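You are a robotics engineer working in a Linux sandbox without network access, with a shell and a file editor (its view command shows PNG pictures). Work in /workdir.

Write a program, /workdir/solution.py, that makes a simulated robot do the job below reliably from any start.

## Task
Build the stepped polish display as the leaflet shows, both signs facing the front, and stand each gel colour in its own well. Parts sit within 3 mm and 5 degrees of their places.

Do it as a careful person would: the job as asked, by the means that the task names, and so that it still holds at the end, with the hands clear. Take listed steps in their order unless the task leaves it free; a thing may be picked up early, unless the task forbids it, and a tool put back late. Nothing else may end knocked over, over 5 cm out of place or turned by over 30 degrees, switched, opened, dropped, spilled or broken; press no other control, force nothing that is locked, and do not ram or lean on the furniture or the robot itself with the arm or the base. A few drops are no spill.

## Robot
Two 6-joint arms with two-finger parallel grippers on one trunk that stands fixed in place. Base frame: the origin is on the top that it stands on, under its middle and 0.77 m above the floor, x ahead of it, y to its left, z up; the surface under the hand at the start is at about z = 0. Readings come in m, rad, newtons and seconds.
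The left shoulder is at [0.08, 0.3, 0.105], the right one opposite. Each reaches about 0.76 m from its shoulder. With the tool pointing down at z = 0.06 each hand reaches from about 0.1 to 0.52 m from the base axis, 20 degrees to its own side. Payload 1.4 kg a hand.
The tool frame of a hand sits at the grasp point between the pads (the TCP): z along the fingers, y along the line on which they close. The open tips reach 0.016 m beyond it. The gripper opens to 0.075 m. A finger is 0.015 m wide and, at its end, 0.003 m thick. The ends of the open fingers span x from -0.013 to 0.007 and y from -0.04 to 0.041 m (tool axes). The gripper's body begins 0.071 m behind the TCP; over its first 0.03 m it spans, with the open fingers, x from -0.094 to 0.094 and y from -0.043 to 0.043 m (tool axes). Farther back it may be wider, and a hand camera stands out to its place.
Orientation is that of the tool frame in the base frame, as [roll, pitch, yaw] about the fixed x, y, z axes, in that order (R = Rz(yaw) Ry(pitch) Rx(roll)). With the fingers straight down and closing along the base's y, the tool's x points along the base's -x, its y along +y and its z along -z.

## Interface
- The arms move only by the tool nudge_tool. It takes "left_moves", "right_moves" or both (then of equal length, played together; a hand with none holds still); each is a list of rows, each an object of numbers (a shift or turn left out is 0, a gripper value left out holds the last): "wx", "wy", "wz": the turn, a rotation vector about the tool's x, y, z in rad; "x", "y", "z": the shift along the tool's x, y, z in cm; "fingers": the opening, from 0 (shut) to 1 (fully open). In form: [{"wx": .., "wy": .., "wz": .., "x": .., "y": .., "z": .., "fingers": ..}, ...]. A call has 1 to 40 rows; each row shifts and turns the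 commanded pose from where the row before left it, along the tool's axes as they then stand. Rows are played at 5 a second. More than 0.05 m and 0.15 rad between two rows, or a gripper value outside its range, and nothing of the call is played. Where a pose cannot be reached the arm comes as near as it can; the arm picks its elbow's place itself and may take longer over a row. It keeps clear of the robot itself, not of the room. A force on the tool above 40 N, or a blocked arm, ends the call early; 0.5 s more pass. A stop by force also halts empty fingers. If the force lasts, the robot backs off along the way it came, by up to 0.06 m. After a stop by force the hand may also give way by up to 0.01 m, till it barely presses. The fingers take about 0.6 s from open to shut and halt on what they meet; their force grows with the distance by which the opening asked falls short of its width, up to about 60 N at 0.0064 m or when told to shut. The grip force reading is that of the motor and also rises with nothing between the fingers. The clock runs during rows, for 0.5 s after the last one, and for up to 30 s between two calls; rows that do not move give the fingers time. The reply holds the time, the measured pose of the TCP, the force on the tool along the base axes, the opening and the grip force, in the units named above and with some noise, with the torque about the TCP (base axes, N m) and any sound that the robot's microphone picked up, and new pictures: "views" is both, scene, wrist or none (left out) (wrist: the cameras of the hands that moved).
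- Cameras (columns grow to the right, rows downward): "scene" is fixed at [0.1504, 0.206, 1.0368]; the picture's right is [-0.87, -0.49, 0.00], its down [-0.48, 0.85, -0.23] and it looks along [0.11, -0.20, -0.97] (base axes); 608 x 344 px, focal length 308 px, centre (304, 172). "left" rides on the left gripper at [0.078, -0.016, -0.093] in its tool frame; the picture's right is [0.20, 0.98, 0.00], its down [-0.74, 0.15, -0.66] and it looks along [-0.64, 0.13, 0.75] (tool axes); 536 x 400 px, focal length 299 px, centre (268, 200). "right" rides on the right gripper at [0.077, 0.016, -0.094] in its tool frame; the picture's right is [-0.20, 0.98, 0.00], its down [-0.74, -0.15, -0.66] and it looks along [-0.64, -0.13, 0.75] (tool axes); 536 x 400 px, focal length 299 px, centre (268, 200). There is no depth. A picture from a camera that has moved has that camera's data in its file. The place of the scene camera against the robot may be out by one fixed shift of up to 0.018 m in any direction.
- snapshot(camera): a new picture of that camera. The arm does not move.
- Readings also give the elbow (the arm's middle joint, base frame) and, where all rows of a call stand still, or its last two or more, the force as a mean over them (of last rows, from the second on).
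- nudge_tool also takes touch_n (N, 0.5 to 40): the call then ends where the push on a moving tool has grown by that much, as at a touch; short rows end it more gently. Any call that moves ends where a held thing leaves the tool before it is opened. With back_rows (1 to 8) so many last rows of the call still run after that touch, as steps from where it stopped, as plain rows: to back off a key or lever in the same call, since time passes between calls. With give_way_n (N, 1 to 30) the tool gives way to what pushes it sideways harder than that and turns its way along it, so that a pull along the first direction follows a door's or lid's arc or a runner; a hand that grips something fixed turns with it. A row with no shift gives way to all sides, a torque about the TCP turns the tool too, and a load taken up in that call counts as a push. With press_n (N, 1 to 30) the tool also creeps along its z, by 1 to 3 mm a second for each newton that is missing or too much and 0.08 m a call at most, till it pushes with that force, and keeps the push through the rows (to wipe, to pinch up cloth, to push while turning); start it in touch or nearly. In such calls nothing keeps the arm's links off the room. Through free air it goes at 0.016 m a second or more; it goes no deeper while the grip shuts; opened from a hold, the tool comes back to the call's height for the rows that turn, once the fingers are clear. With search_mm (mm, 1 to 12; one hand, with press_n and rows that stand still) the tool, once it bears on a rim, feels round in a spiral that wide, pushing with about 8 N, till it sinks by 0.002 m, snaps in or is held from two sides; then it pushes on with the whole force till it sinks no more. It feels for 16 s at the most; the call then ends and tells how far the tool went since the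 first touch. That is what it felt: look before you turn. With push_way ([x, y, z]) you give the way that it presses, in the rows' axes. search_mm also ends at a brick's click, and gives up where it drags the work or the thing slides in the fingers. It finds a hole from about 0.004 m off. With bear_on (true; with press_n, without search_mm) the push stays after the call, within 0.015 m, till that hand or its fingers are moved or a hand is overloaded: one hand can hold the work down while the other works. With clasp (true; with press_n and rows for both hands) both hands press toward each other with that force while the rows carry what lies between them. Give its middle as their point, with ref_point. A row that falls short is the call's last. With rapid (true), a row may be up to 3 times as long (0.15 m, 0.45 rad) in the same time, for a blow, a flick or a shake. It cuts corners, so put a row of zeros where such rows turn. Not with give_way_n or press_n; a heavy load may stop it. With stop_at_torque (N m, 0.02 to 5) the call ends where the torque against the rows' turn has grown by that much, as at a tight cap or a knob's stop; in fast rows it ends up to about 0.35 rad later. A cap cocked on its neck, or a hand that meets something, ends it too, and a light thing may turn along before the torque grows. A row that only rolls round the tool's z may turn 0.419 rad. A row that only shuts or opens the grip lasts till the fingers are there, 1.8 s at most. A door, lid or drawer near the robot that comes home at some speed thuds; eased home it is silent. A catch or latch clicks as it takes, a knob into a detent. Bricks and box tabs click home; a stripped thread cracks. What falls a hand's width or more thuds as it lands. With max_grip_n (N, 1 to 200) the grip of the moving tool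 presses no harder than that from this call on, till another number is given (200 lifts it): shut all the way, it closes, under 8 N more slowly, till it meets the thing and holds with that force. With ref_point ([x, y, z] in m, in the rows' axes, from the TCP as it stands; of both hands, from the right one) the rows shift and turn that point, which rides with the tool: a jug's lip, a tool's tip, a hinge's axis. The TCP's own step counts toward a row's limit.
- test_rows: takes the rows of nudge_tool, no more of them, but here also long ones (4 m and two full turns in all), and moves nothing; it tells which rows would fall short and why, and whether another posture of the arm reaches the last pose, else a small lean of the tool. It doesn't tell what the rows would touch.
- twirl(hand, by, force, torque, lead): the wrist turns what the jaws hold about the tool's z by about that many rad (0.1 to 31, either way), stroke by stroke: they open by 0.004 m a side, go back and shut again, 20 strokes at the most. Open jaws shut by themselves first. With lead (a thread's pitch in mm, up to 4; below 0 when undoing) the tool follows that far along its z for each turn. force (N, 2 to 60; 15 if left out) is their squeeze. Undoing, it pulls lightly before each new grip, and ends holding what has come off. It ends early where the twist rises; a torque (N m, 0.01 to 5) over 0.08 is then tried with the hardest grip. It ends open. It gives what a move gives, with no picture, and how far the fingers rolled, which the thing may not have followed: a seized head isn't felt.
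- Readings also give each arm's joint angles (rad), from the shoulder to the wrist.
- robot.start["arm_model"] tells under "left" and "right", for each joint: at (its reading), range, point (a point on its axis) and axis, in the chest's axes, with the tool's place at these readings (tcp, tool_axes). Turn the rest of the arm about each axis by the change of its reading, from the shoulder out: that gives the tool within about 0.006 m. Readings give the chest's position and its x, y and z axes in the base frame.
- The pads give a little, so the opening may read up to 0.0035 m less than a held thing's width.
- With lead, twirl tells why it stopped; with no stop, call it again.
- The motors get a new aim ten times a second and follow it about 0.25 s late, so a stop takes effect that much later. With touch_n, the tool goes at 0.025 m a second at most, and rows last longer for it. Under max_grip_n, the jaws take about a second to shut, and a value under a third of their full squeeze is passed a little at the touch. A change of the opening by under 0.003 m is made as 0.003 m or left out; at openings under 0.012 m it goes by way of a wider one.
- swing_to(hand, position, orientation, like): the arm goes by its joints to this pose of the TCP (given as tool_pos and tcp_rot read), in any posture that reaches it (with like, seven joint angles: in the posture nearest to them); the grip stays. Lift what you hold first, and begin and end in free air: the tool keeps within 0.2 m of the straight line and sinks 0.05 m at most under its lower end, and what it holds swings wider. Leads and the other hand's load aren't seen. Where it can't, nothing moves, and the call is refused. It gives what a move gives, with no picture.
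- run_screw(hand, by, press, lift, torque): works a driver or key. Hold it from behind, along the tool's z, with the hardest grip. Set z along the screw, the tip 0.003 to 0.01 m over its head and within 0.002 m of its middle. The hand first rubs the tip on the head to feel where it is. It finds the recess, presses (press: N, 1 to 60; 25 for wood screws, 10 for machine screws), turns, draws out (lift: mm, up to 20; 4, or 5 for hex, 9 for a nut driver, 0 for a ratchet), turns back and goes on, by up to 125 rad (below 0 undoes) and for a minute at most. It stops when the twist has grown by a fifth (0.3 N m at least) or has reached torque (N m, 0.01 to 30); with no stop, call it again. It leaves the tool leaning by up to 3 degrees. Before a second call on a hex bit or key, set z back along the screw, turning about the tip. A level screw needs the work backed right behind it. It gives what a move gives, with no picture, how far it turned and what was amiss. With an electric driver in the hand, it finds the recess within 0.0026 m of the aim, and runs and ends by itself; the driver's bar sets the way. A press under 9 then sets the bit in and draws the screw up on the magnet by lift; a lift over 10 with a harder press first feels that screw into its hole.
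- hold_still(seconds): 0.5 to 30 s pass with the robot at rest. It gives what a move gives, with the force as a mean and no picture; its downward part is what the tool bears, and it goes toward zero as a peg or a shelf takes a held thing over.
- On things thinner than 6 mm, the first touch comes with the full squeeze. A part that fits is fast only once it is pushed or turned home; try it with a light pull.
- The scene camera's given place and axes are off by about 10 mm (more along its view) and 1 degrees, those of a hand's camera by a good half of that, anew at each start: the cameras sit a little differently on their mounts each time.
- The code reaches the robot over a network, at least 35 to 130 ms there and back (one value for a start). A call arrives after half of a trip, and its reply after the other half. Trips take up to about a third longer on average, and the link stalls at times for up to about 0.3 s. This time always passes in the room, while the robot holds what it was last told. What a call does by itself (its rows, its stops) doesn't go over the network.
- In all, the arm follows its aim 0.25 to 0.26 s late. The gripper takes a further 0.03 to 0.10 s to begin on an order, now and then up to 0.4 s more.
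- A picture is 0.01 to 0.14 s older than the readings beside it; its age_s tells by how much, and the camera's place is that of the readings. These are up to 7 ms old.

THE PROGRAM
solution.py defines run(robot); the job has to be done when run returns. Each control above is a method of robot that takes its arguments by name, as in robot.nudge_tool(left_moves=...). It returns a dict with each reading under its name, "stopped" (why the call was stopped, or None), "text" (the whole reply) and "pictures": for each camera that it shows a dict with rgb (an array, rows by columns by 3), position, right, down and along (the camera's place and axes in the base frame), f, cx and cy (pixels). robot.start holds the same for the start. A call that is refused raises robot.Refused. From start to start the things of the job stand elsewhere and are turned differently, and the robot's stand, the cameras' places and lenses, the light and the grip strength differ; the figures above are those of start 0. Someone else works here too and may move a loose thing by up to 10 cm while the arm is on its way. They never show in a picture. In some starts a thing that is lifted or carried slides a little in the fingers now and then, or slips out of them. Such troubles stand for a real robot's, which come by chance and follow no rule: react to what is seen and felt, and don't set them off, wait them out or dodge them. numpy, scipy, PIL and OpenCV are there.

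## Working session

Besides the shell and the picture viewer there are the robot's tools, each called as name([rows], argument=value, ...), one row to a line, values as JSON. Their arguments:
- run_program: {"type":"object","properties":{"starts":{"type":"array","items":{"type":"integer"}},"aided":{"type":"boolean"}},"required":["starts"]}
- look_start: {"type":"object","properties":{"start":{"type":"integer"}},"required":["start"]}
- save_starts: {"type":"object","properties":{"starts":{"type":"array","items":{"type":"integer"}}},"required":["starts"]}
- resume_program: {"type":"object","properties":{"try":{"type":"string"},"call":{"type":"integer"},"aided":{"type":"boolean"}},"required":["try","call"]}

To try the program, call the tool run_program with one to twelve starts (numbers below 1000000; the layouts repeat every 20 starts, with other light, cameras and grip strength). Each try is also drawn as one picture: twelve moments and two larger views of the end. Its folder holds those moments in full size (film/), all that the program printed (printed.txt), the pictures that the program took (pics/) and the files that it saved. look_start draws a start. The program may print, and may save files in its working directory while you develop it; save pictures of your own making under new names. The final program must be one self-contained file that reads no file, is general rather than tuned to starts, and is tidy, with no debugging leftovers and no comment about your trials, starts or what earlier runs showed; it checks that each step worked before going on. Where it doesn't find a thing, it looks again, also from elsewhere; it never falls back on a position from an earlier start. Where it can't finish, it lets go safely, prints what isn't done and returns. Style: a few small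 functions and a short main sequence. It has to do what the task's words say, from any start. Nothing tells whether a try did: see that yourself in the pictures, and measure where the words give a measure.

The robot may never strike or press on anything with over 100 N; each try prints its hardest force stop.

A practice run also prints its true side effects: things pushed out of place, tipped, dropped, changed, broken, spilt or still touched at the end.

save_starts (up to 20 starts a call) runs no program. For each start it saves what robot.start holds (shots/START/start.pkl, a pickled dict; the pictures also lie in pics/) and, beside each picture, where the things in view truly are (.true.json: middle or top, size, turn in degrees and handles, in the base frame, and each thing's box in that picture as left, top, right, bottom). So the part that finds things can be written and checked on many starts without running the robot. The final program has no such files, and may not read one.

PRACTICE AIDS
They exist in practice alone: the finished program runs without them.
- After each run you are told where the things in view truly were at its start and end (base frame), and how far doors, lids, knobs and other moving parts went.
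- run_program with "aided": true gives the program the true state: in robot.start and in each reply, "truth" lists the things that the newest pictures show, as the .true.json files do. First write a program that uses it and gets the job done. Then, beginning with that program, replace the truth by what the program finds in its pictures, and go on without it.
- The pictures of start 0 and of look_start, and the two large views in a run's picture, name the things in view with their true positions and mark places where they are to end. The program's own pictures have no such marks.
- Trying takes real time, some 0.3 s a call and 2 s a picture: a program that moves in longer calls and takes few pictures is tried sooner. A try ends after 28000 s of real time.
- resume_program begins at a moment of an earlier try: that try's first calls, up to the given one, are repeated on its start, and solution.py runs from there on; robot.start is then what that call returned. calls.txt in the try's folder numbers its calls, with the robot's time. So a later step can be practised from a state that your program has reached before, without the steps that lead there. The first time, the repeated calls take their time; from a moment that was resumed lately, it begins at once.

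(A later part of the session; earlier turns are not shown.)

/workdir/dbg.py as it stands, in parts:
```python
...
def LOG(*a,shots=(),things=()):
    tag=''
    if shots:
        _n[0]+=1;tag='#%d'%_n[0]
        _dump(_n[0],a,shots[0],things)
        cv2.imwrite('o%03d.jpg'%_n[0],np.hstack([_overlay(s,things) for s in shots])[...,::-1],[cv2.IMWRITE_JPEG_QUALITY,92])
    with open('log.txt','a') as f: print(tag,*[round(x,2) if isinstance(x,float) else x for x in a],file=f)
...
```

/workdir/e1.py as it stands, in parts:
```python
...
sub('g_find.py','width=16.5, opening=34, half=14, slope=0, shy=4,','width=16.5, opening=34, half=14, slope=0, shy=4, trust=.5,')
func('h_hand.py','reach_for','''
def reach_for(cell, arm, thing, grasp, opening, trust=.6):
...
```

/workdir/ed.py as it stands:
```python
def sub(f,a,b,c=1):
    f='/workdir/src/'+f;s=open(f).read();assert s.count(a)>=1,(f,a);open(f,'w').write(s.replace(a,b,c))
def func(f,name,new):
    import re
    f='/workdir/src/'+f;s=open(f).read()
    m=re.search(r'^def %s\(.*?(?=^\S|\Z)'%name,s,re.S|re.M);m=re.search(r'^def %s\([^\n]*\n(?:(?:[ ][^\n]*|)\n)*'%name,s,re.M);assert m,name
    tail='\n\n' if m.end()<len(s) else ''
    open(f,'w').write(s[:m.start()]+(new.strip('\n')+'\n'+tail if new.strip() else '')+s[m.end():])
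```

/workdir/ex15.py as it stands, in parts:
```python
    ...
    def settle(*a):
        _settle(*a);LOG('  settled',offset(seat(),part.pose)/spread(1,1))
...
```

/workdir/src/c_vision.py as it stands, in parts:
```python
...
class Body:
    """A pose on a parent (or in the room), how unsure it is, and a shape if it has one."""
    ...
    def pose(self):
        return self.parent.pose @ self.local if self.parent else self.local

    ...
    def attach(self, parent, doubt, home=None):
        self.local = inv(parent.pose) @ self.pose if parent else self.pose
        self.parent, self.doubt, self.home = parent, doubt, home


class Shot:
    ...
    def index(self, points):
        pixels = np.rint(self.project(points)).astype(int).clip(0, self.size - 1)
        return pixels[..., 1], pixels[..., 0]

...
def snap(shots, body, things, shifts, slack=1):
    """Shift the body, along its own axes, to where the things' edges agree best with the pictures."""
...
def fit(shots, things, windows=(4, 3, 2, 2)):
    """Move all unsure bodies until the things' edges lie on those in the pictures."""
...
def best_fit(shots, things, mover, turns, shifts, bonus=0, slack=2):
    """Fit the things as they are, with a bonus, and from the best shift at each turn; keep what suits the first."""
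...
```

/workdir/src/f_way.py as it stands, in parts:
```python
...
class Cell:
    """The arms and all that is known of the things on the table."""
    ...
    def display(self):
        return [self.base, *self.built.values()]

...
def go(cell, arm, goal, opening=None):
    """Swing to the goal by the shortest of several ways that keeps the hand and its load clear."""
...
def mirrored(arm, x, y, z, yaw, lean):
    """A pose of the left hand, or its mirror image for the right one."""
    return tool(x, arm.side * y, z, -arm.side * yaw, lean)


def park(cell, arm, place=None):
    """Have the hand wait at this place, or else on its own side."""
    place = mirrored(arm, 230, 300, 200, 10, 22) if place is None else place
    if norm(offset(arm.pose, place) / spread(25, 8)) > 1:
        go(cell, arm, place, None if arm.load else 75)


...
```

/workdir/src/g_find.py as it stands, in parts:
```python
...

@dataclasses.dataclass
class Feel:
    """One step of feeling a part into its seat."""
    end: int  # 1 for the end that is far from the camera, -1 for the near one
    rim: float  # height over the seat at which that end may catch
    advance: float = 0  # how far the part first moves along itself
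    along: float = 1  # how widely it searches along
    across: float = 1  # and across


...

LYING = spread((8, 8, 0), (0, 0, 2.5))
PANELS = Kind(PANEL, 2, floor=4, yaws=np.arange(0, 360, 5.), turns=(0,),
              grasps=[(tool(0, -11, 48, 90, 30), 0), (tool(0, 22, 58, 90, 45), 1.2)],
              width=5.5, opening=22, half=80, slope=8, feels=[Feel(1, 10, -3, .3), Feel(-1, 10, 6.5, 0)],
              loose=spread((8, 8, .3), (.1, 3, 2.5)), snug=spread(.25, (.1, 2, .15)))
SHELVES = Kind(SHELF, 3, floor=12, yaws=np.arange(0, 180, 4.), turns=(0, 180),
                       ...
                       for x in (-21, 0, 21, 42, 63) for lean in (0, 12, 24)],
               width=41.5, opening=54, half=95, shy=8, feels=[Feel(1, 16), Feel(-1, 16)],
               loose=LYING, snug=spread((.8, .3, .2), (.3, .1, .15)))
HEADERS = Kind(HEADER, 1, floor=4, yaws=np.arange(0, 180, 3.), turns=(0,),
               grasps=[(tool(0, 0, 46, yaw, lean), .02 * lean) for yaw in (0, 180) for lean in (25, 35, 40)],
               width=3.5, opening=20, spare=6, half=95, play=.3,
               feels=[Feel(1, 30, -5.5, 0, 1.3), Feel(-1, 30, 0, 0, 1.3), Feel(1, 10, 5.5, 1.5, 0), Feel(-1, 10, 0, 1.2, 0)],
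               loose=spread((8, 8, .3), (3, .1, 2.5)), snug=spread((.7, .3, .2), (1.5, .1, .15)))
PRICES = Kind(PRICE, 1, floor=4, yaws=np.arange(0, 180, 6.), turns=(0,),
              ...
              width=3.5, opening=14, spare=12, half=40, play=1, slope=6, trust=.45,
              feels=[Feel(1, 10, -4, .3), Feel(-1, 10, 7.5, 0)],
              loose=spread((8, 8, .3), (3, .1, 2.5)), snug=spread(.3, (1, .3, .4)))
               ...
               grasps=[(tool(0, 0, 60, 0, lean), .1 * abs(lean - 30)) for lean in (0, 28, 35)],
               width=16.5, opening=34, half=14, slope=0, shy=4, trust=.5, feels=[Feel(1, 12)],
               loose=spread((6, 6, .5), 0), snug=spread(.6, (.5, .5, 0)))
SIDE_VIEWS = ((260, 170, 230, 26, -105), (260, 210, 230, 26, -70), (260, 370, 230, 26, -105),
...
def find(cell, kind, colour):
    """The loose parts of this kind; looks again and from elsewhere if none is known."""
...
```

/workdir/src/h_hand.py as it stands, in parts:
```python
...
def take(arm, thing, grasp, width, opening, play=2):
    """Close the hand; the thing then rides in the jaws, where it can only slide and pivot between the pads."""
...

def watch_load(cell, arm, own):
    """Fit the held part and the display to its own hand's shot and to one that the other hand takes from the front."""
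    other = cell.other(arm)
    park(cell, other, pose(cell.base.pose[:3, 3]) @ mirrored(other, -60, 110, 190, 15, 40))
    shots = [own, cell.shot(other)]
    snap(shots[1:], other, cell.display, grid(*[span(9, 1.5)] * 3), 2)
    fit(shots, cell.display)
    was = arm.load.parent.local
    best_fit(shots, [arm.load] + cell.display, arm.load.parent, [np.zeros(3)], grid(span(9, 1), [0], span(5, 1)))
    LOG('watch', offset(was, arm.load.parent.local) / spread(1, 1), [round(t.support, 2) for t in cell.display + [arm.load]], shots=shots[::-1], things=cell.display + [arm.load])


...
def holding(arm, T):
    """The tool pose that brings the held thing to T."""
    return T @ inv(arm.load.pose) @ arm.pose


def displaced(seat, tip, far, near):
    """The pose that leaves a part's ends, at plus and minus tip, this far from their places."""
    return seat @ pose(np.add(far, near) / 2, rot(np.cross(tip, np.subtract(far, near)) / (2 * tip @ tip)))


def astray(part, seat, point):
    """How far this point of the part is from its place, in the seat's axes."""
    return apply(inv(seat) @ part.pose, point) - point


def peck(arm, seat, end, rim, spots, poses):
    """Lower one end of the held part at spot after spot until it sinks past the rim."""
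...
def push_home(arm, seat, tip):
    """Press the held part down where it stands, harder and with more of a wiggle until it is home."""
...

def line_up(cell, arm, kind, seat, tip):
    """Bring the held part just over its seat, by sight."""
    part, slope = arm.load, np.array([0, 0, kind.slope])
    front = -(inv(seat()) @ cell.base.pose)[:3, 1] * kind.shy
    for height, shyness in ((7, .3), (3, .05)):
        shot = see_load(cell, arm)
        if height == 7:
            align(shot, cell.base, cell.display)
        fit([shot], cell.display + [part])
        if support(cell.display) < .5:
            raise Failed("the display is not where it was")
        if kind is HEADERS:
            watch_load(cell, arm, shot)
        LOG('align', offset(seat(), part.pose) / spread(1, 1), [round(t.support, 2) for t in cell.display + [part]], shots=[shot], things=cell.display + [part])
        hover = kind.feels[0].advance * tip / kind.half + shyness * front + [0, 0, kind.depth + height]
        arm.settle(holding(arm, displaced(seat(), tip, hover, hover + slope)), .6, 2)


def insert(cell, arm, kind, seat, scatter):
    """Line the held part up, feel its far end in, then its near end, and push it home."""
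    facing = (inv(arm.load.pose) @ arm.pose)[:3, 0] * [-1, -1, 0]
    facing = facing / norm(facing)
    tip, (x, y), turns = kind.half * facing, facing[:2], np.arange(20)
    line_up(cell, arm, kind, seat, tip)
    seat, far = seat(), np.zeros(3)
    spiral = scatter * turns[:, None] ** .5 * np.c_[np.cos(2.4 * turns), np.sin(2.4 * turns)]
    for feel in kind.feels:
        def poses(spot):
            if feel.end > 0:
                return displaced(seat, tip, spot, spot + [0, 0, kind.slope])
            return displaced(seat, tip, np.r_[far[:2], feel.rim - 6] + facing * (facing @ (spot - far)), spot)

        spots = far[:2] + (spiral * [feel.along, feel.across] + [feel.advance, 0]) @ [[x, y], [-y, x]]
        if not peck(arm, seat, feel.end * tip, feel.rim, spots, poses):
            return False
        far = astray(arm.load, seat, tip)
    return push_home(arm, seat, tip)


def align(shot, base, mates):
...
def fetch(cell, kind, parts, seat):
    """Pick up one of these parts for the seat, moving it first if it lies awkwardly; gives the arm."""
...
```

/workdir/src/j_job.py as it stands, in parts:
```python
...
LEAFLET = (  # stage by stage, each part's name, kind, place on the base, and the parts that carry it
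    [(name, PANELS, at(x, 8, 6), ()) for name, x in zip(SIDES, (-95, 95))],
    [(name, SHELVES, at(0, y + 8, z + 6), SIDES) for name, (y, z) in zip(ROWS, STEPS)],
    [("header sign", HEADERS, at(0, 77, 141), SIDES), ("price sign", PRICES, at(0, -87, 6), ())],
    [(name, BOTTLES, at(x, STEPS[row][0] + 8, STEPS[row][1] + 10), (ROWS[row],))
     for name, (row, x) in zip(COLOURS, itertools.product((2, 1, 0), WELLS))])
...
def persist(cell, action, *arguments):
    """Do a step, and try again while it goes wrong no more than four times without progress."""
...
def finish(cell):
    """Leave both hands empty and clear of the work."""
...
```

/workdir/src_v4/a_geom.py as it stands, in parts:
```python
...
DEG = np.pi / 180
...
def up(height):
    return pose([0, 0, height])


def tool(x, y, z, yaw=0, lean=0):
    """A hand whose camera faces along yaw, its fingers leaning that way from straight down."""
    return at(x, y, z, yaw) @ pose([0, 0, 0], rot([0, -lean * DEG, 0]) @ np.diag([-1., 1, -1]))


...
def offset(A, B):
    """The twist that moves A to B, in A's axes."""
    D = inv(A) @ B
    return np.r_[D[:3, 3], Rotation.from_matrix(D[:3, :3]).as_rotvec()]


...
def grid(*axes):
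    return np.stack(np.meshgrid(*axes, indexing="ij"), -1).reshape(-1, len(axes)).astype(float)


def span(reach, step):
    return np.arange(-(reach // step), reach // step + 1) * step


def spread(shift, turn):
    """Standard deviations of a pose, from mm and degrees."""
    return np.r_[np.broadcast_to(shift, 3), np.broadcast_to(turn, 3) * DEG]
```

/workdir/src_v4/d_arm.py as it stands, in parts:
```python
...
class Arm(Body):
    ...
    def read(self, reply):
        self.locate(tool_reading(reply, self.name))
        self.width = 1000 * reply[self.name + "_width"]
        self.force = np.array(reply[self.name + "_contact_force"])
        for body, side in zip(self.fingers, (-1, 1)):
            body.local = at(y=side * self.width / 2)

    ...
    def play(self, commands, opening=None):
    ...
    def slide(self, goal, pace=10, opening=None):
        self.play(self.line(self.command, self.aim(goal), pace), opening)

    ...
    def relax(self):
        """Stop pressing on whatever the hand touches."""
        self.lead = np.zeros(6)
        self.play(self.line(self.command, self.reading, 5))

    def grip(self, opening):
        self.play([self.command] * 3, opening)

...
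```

```bash
cd /workdir && cat > e2.py <<'E'
from ed import *
import re
s=open('src/g_find.py').read()
a=s.index('    advance: float');b=s.index('\n\n@dataclasses.dataclass\nclass Kind')
s=s[:a]+'''    start: tuple  # where it begins, along and across the part; SAME is where the last step left the far end
    search: tuple  # how widely it searches, along and across
'''+s[b:]
s=s.replace('LYING = spread','SAME = np.nan\nLYING = spread')
s=s.replace('slope=8, feels=[Feel(1, 10, -3, .3), Feel(-1, 10, 6.5, 0)],','slope=8,\n              feels=[Feel(1, 10, (-3, 0), (.3, 1)), Feel(-1, 10, (3.5, SAME), (0, 1))],')
s=s.replace('shy=8, feels=[Feel(1, 16), Feel(-1, 16)],','shy=8,\n               feels=[Feel(1, 16, (0, 0), (1, 1)), Feel(-1, 16, (SAME, SAME), (1, 1))],')
s=re.sub(r'play=.3,\n +feels=\[Feel\(1, 30.*\n','''play=.3, slope=5.5,
               feels=[Feel(1, 30, (0, 4), (1.5, 0)), Feel(-1, 30, (SAME, 4), (1.2, 0)),
                      Feel(1, 20, (SAME, 0), (0, 1.3)), Feel(-1, 20, (SAME, SAME), (0, 1.3))],
''',s)
s=s.replace('feels=[Feel(1, 10, -4, .3), Feel(-1, 10, 7.5, 0)]','feels=[Feel(1, 10, (-4, 0), (.3, 1)), Feel(-1, 10, (3.5, SAME), (0, 1))]')
s=s.replace('trust=.5, feels=[Feel(1, 12)],','trust=.5,\n               feels=[Feel(1, 12, (0, 0), (1, 1))],')
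s=s.replace('for lean in (25, 35, 40)]','for lean in (25, 35, 39)]').replace('tool(0, 0, 46, yaw, lean), .02 * lean)','tool(0, 0, 46, yaw, lean), .08 * lean)')
open('src/g_find.py','w').write(s)
func('h_hand.py','watch_load','''
def watch_load(cell, arm):
    """Learn from the other hand's view of it where the ends of a held sign are against the display."""
    other, part = cell.other(arm), arm.load
    park(cell, other, pose(cell.base.pose[:3, 3]) @ mirrored(other, -60, 110, 190, 15, 40))
    shot, seen = cell.shot(other), Body(inv(cell.base.pose) @ part.pose, spread((3, 0, 3), (0, 2, 0)), part.shape, cell.base)
    shot.blockers.remove(part)
    snap([shot], other, cell.display, grid(*[span(9, 1.5)] * 3), 2)
    fit([shot], cell.display)
    if best_fit([shot], [seen] + cell.display, seen, [np.zeros(3)], grid(span(9, 1), [0], span(9, 1))) > .7:
        LOG('watch', offset(part.pose, seen.pose) / spread(1, 1), [round(t.support, 2) for t in cell.display + [seen]], shots=[shot], things=cell.display + [seen])
        arm.local = holding(arm, seen.pose)
''')
sub('h_hand.py','watch_load(cell, arm, shot)','watch_load(cell, arm)')
sub('h_hand.py','def line_up(cell, arm, kind, seat, tip):','def line_up(cell, arm, kind, seat, tip, start):')
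sub('h_hand.py','hover = kind.feels[0].advance * tip / kind.half + shyness * front + [0, 0, kind.depth + height]','hover = np.r_[start, kind.depth + height] + shyness * front')
func('h_hand.py','insert','''
def insert(cell, arm, kind, seat, scatter):
    """Line the held part up, feel its far end in, then its near end, and push it home."""
    facing = (inv(arm.load.pose) @ arm.pose)[:3, 0] * [-1, -1, 0]
    facing = facing / norm(facing)
    tip, axes, turns = kind.half * facing, np.array([facing[:2], [-facing[1], facing[0]]]), np.arange(20)
    line_up(cell, arm, kind, seat, tip, kind.feels[0].start @ axes)
    seat, far = seat(), np.zeros(3)
    spiral = scatter * turns[:, None] ** .5 * np.c_[np.cos(2.4 * turns), np.sin(2.4 * turns)]
    for feel in kind.feels:
        def poses(spot):
            if feel.end > 0:
                return displaced(seat, tip, spot, spot + [0, 0, kind.slope])
            return displaced(seat, tip, np.r_[far[:2], feel.rim - 6] + facing * (facing @ (spot - far)), spot)

        start = np.where(np.isnan(feel.start), axes @ far[:2], feel.start)
        if not peck(arm, seat, feel.end * tip, feel.rim, (start + spiral * feel.search) @ axes, poses):
            return False
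        far = astray(arm.load, seat, tip)
    return push_home(arm, seat, tip)
''')
E
python3 e2.py; cat > ex16.py <<'E'

def release(arm,v):
    if v!=4: arm.relax()
    if v==2:
        c=arm.command;arm.play([pose([r*np.cos(a),r*np.sin(a),0])@c for r,a in zip(np.linspace(2.5,0,14),np.arange(14)*1.57)])
    if v==3:
        rows=arm.rows([arm.command]*5);rows[0]['fingers']=0
        arm.read(arm.robot.nudge_tool(**{arm.name+'_moves':rows},max_grip_n=1))
        rows=arm.rows([arm.command]*3);rows[0]['fingers']=22/75
        arm.read(arm.robot.nudge_tool(**{arm.name+'_moves':rows},max_grip_n=1))
        arm.read(arm.robot.nudge_tool(**{arm.name+'_moves':rows[1:2]},max_grip_n=200))
    arm.load.attach(None,PANELS.loose);arm.load=None
    if v==1: arm.grip(arm.width+3.5)
    if v==5: arm.grip(13)
    arm.grip(22)
def run(robot):
    cell = Cell(robot)
    persist(cell, survey)
    for arm in cell.arms[::-1]:
        persist(cell, take_stock, arm)
    persist(cell, turn_base)
    n=0
    for name,kind,home,carriers in LEAFLET[0]:
        seat=functools.partial(seat_of,cell,kind,home,carriers)
        arm=fetch(cell,kind,find(cell,kind,None),seat());part=arm.load;grasp=kind.grasps[0][0]
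        go(cell,arm,holding(arm,up(30)@seat()))
        for k in range(31):
            while not insert(cell,arm,kind,seat,.5): arm.slide(holding(arm,up(25)@seat()),4)
            v=n%5;n+=1;before=arm.pose;release(arm,v)
            part.local=seat();part.attach(cell.base,spread((.5,.5,.3),(.2,3,.2)))
            shot=cell.shot(arm);believed=offset(before,arm.pose)[1];was=inv(cell.base.pose)@arm.pose
            best_fit([shot],[part,cell.base],part,[[0,a*DEG,0] for a in (0,3,-3,5.5,-5.5)],np.zeros((1,3)))
            lean=offset(home,part.local)[4]/DEG
            LOG('REL',name[0],arm.name[0],v,round(lean,1),'moved',believed,'true x',(inv(seat())@arm.pose)[0,3],part.support)
            if k==30 and abs(lean)<1.5: break
            part.local=home;part.attach(None,kind.loose)
            if k==30: break
            arm.settle(part.pose@grasp,.8,2);take(arm,part,grasp,kind.width,22);arm.slide(up(25)@arm.pose,5)
        part.local=part.local if part.parent else seat();part.attach(cell.base,kind.snug,home);cell.loose.remove(part);cell.built[name]=part
        arm.slide(up(30)@arm.pose,8)
    finish(cell)
E
./build.sh ex16.py
```

```text
(no output)
```

run_program(starts=[6,9,1])

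```text
start 6: the program ran to its end; ended at 1493 s after 1409 calls; force stops 0; side effects: none; picture: runs/039_start6/film.png
truly, at the start (base frame, m): display base middle [0.219, 0.047, 0.008], turned -70.0 degrees; header sign middle [0.268, -0.481, 0.029], turned -166.0 degrees; price sign middle [0.381, 0.356, 0.022], turned -86.0 degrees; bottle shelf middle [0.176, 0.345, 0.02], turned -85.0 degrees; bottle shelf middle [0.249, 0.347, 0.02], turned -87.0 degrees; bottle shelf middle [0.322, 0.349, 0.02], turned -86.0 degrees; side panel middle [0.264, -0.43, 0.087], turned -76.0 degrees; side panel middle [0.252, -0.382, 0.087], turned -76.0 degrees; pink gel polish middle [0.304, -0.214, 0.04], turned -90.0 degrees; red gel polish middle [0.188, -0.272, 0.04], turned -90.0 degrees; orange gel polish middle [0.362, -0.156, 0.04], turned -90.0 degrees; yellow gel polish middle [0.246, -0.214, 0.04], turned -90.0 degrees; green gel polish middle [0.354, -0.27, 0.04], turned -86.0 degrees; teal gel polish middle [0.188, -0.156, 0.04], turned -90.0 degrees; blue gel polish middle [0.246, -0.272, 0.04], turned -90.0 degrees; purple gel polish middle [0.347, -0.207, 0.04], turned 171.0 degrees
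truly, at the end (base frame, m): display base middle [0.257, 0.033, 0.008], turned -91.0 degrees; header sign middle [0.268, -0.481, 0.029], turned -166.0 degrees; price sign middle [0.381, 0.356, 0.022], turned -86.0 degrees; bottle shelf middle [0.176, 0.345, 0.02], turned -85.0 degrees; bottle shelf middle [0.249, 0.347, 0.02], turned -87.0 degrees; bottle shelf middle [0.322, 0.349, 0.02], turned -86.0 degrees; side panel middle [0.265, -0.058, 0.089], turned -91.0 degrees; side panel middle [0.266, 0.128, 0.089], turned -90.0 degrees; pink gel polish middle [0.304, -0.214, 0.04], turned -90.0 degrees; red gel polish middle [0.188, -0.272, 0.04], turned -90.0 degrees; orange gel polish middle [0.362, -0.156, 0.04], turned -90.0 degrees; yellow gel polish middle [0.246, -0.214, 0.04], turned -90.0 degrees; green gel polish middle [0.354, -0.27, 0.04], turned -86.0 degrees; teal gel polish middle [0.188, -0.156, 0.04], turned -90.0 degrees; blue gel polish middle [0.246, -0.272, 0.04], turned -90.0 degrees; purple gel polish middle [0.347, -0.207, 0.04], turned 171.0 degrees

start 9: the program ran to its end; ended at 777 s after 749 calls; force stops 0; side effects: none; picture: runs/039_start9/film.png
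truly, at the start (base frame, m): display base middle [0.333, 0.062, 0.008], turned 5.0 degrees; header sign middle [0.281, -0.471, 0.029], turned -170.0 degrees; price sign middle [0.439, 0.325, 0.022], turned -94.0 degrees; bottle shelf middle [0.235, 0.342, 0.02], turned -93.0 degrees; bottle shelf middle [0.317, 0.309, 0.02], turned 89.0 degrees; bottle shelf middle [0.38, 0.326, 0.02], turned -93.0 degrees; side panel middle [0.281, -0.42, 0.087], turned -80.0 degrees; side panel middle [0.273, -0.371, 0.087], turned -80.0 degrees; pink gel polish middle [0.354, -0.214, 0.04], turned -90.0 degrees; red gel polish middle [0.238, -0.272, 0.04], turned -90.0 degrees; orange gel polish middle [0.412, -0.156, 0.04], turned -90.0 degrees; yellow gel polish middle [0.296, -0.214, 0.04], turned -90.0 degrees; green gel polish middle [0.412, -0.272, 0.04], turned -90.0 degrees; teal gel polish middle [0.225, -0.153, 0.04], turned -152.0 degrees; blue gel polish middle [0.296, -0.272, 0.04], turned -90.0 degrees; purple gel polish middle [0.428, -0.224, 0.04], turned 80.0 degrees
truly, at the end (base frame, m): display base middle [0.255, 0.026, 0.008], turned -90.0 degrees; header sign middle [0.281, -0.471, 0.029], turned -170.0 degrees; price sign middle [0.439, 0.325, 0.022], turned -94.0 degrees; bottle shelf middle [0.235, 0.342, 0.02], turned -93.0 degrees; bottle shelf middle [0.317, 0.309, 0.02], turned 89.0 degrees; bottle shelf middle [0.38, 0.326, 0.02], turned -93.0 degrees; side panel middle [0.281, -0.42, 0.087], turned -80.0 degrees; side panel middle [0.263, 0.121, 0.089], turned -90.0 degrees; pink gel polish middle [0.354, -0.214, 0.04], turned -90.0 degrees; red gel polish middle [0.238, -0.272, 0.04], turned -90.0 degrees; orange gel polish middle [0.412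, -0.156, 0.04], turned -90.0 degrees; yellow gel polish middle [0.296, -0.214, 0.04], turned -90.0 degrees; green gel polish middle [0.412, -0.272, 0.04], turned -90.0 degrees; teal gel polish middle [0.225, -0.153, 0.04], turned -152.0 degrees; blue gel polish middle [0.296, -0.272, 0.04], turned -90.0 degrees; purple gel polish middle [0.428, -0.224, 0.04], turned 80.0 degrees
CRASH it is not where it was

start 1: the program ran to its end; ended at 1489 s after 1452 calls; force stops 0; side effects: none; picture: runs/039_start1/film.png
truly, at the start (base frame, m): display base middle [0.22, -0.035, 0.008], turned 84.0 degrees; header sign middle [0.239, -0.575, 0.029], turned -165.0 degrees; price sign middle [0.38, 0.257, 0.022], turned -89.0 degrees; bottle shelf middle [0.175, 0.255, 0.02], turned -88.0 degrees; bottle shelf middle [0.248, 0.253, 0.02], turned -90.0 degrees; bottle shelf middle [0.321, 0.252, 0.02], turned -88.0 degrees; side panel middle [0.233, -0.524, 0.087], turned -75.0 degrees; side panel middle [0.22, -0.476, 0.087], turned -75.0 degrees; pink gel polish middle [0.307, -0.307, 0.04], turned -88.0 degrees; red gel polish middle [0.193, -0.37, 0.04], turned -88.0 degrees; orange gel polish middle [0.363, -0.247, 0.04], turned -88.0 degrees; yellow gel polish middle [0.249, -0.31, 0.04], turned -88.0 degrees; green gel polish middle [0.36, -0.375, 0.04], turned -15.0 degrees; teal gel polish middle [0.189, -0.254, 0.04], turned -88.0 degrees; blue gel polish middle [0.251, -0.368, 0.04], turned -88.0 degrees; purple gel polish middle [0.365, -0.305, 0.04], turned -88.0 degrees
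truly, at the end (base frame, m): display base middle [0.251, -0.015, 0.008], turned -88.0 degrees; header sign middle [0.239, -0.574, 0.029], turned -165.0 degrees; price sign middle [0.38, 0.257, 0.022], turned -89.0 degrees; bottle shelf middle [0.175, 0.255, 0.02], turned -88.0 degrees; bottle shelf middle [0.248, 0.253, 0.02], turned -90.0 degrees; bottle shelf middle [0.321, 0.252, 0.02], turned -88.0 degrees; side panel middle [0.262, -0.109, 0.089], turned -88.0 degrees; side panel middle [0.256, 0.081, 0.089], turned -88.0 degrees; pink gel polish middle [0.307, -0.307, 0.04], turned -88.0 degrees; red gel polish middle [0.193, -0.37, 0.04], turned -88.0 degrees; orange gel polish middle [0.363, -0.247, 0.04], turned -88.0 degrees; yellow gel polish middle [0.249, -0.31, 0.04], turned -88.0 degrees; green gel polish middle [0.36, -0.375, 0.04], turned -15.0 degrees; teal gel polish middle [0.189, -0.254, 0.04], turned -88.0 degrees; blue gel polish middle [0.251, -0.368, 0.04], turned -88.0 degrees; purple gel polish middle [0.365, -0.305, 0.04], turned -88.0 degrees
```

```bash
cd /workdir; ls; wc -l src/*.py; grep -h '^.*REL' runs/039_start*/log.txt | head -80
```

```text
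b1.py
build.sh
cal10.pkl
cal18.py
col.pkl
dbg.py
dev.py
e1.py
e2.py
ed.py
empty.py
ex1.py
ex10.py
ex11.py
ex12.py
ex13.py
ex14.py
ex15.py
ex16.py
ex2.py
ex3.py
ex4.py
ex5.py
ex6.py
ex7.py
ex8.py
ex9.py
exlib.py
f1.py
f2.py
fit0.py
h1.py
h2.py
h3.py
h4.py
h5.py
kin.py
lg.sh
m1.py
m2.py
m3.py
m4.py
meas.py
mo.py
mont.py
obs.py
pics
pl.py
q1.py
q2.py
runs
s1.py
s2.py
s3.py
s4.py
s5.py
s6.py
shots
sight.pkl
slips.py
solution.py
src
src_v1
src_v2
src_v3
src_v4
st.py
start0
t1.py
t10.py
t11.py
t12.py
t13.py
t2.py
t3.py
t4.py
t5.py
t6.py
t7.py
t7b.py
t8.py
t9.py
v
views.py
xs.pkl
z1.py
z2.py
   92 src/a_geom.py
  171 src/b_shapes.py
  265 src/c_vision.py
  214 src/d_arm.py
   61 src/e_calib.py
  120 src/f_way.py
  161 src/g_find.py
  268 src/h_hand.py
  111 src/i_base.py
  166 src/j_job.py
 1629 total
 REL l r 0 0.1 moved -0.33 true x -0.15 0.89
 REL l r 1 0.1 moved 0.55 true x 0.2 0.96
 REL l r 2 0.0 moved 0.15 true x -0.15 0.91
 REL l r 3 0.1 moved -0.27 true x 0.1 0.94
 REL l r 4 0.1 moved 0.69 true x -0.83 0.93
 REL l r 0 0.1 moved -0.02 true x 0.19 0.9
 REL l r 1 0.1 moved 0.31 true x 0.23 0.92
 REL l r 2 0.0 moved 0.0 true x 0.05 0.89
 REL l r 3 0.1 moved 0.34 true x -0.02 0.94
 REL l r 4 0.1 moved 0.87 true x -0.71 0.95
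 REL l r 0 0.1 moved 0.35 true x 0.07 0.91
 REL l r 1 0.0 moved 0.39 true x 0.02 0.93
 REL l r 2 0.0 moved 0.6 true x -0.07 0.94
 REL l r 3 0.1 moved 0.61 true x -0.16 0.91
 REL l r 4 0.1 moved -0.1 true x 0.4 0.95
 REL l r 0 0.1 moved 0.74 true x -0.55 0.9
 REL l r 1 0.0 moved 0.85 true x -0.98 0.91
 REL l r 2 4.3 moved 1.87 true x -1.28 0.96
 REL l r 3 0.0 moved 0.45 true x -0.73 0.95
 REL l r 4 0.0 moved 0.89 true x -1.02 0.95
 REL l r 0 0.1 moved 1.69 true x -1.44 0.92
 REL l r 1 0.1 moved 2.11 true x -1.68 0.95
 REL l r 2 0.0 moved 1.1 true x -0.45 0.96
 REL l r 3 0.1 moved 0.75 true x -0.42 0.89
 REL l r 4 0.1 moved 0.06 true x 0.43 0.95
 REL l r 0 0.0 moved 2.43 true x -1.61 0.89
 REL l r 1 -5.1 moved 1.93 true x -1.91 0.87
 REL l r 2 4.6 moved 1.34 true x -1.45 0.93
 REL l r 3 -3.5 moved 1.14 true x -0.3 0.87
 REL l r 4 0.1 moved 0.5 true x -0.54 0.93
 REL l r 0 0.0 moved 1.23 true x -0.61 0.89
 REL r r 1 -2.7 moved 2.75 true x -2.11 0.88
 REL r r 2 -2.6 moved 2.41 true x -2.69 0.9
 REL r r 3 0.0 moved 1.59 true x -1.58 0.9
 REL r r 4 0.1 moved 1.23 true x -0.94 0.88
 REL r r 0 4.5 moved 1.57 true x -1.46 0.89
 REL r r 1 0.1 moved 2.37 true x -2.4 0.9
 REL r r 2 0.0 moved 1.8 true x -1.61 0.9
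 REL r r 3 0.2 moved 1.94 true x -1.42 0.91
 REL r r 4 0.1 moved 0.2 true x 0.26 0.94
 REL r r 0 5.2 moved 2.26 true x -1.66 0.87
 REL r r 1 -2.8 moved 3.12 true x -3.43 0.93
 REL r r 2 3.9 moved 2.08 true x -2.34 0.88
 REL r r 3 0.1 moved 1.7 true x -1.21 0.91
 REL r r 4 3.9 moved 0.87 true x -1.08 0.89
 REL r r 0 5.2 moved 1.82 true x -1.33 0.87
 REL r r 1 0.2 moved 2.96 true x -2.21 0.88
 REL r r 2 4.2 moved 1.89 true x -1.17 0.91
 REL r r 3 3.1 moved 2.1 true x -1.17 0.87
 REL r r 4 0.1 moved 0.51 true x -0.95 0.86
 REL r r 0 -0.4 moved 2.09 true x -1.64 0.92
 REL r r 1 -2.6 moved 2.39 true x -2.16 0.93
 REL r r 2 0.1 moved 1.87 true x -1.83 0.92
 REL r r 3 0.2 moved 1.93 true x -1.68 0.86
 REL r r 4 0.2 moved 0.04 true x -0.27 0.88
 REL r r 0 0.2 moved 1.66 true x -2.04 0.89
 REL r r 1 -4.4 moved 3.83 true x -3.11 0.87
 REL r r 2 0.1 moved 3.13 true x -2.94 0.91
 REL r r 3 0.1 moved 1.56 true x -1.46 0.92
 REL r r 4 0.2 moved 0.51 true x -0.65 0.92
 REL r r 0 0.1 moved 2.09 true x -2.38 0.93
 REL r r 1 0.2 moved 3.4 true x -3.48 0.88
 REL l r 0 0.1 moved -0.26 true x 0.01 0.93
 REL l r 1 0.1 moved -1.21 true x 0.82 0.89
 REL l r 2 -4.4 moved -0.12 true x 0.39 0.8
 REL l r 3 0.0 moved 0.05 true x -0.05 0.86
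 REL l r 4 0.1 moved 0.26 true x -0.13 0.86
 REL l r 0 0.1 moved 0.26 true x -0.15 0.92
 REL l r 1 0.1 moved 0.1 true x 0.29 0.86
 REL l r 2 0.1 moved 0.21 true x -0.48 0.89
 REL l r 3 0.0 moved 0.3 true x -0.13 0.88
 REL l r 4 0.1 moved 0.29 true x -0.19 0.92
 REL l r 0 0.1 moved -0.34 true x -0.06 0.86
 REL l r 1 0.1 moved 0.22 true x 0.48 0.83
 REL l r 2 -0.0 moved -0.62 true x -0.01 0.93
 REL l r 3 -5.1 moved -0.65 true x 0.2 0.78
 REL l r 4 0.1 moved -0.1 true x -0.3 0.87
 REL l r 0 0.1 moved -0.07 true x 0.46 0.89
 REL l r 1 0.1 moved -1.04 true x 1.45 0.87
 REL l r 2 0.1 moved -0.2 true x 0.51 0.85
```

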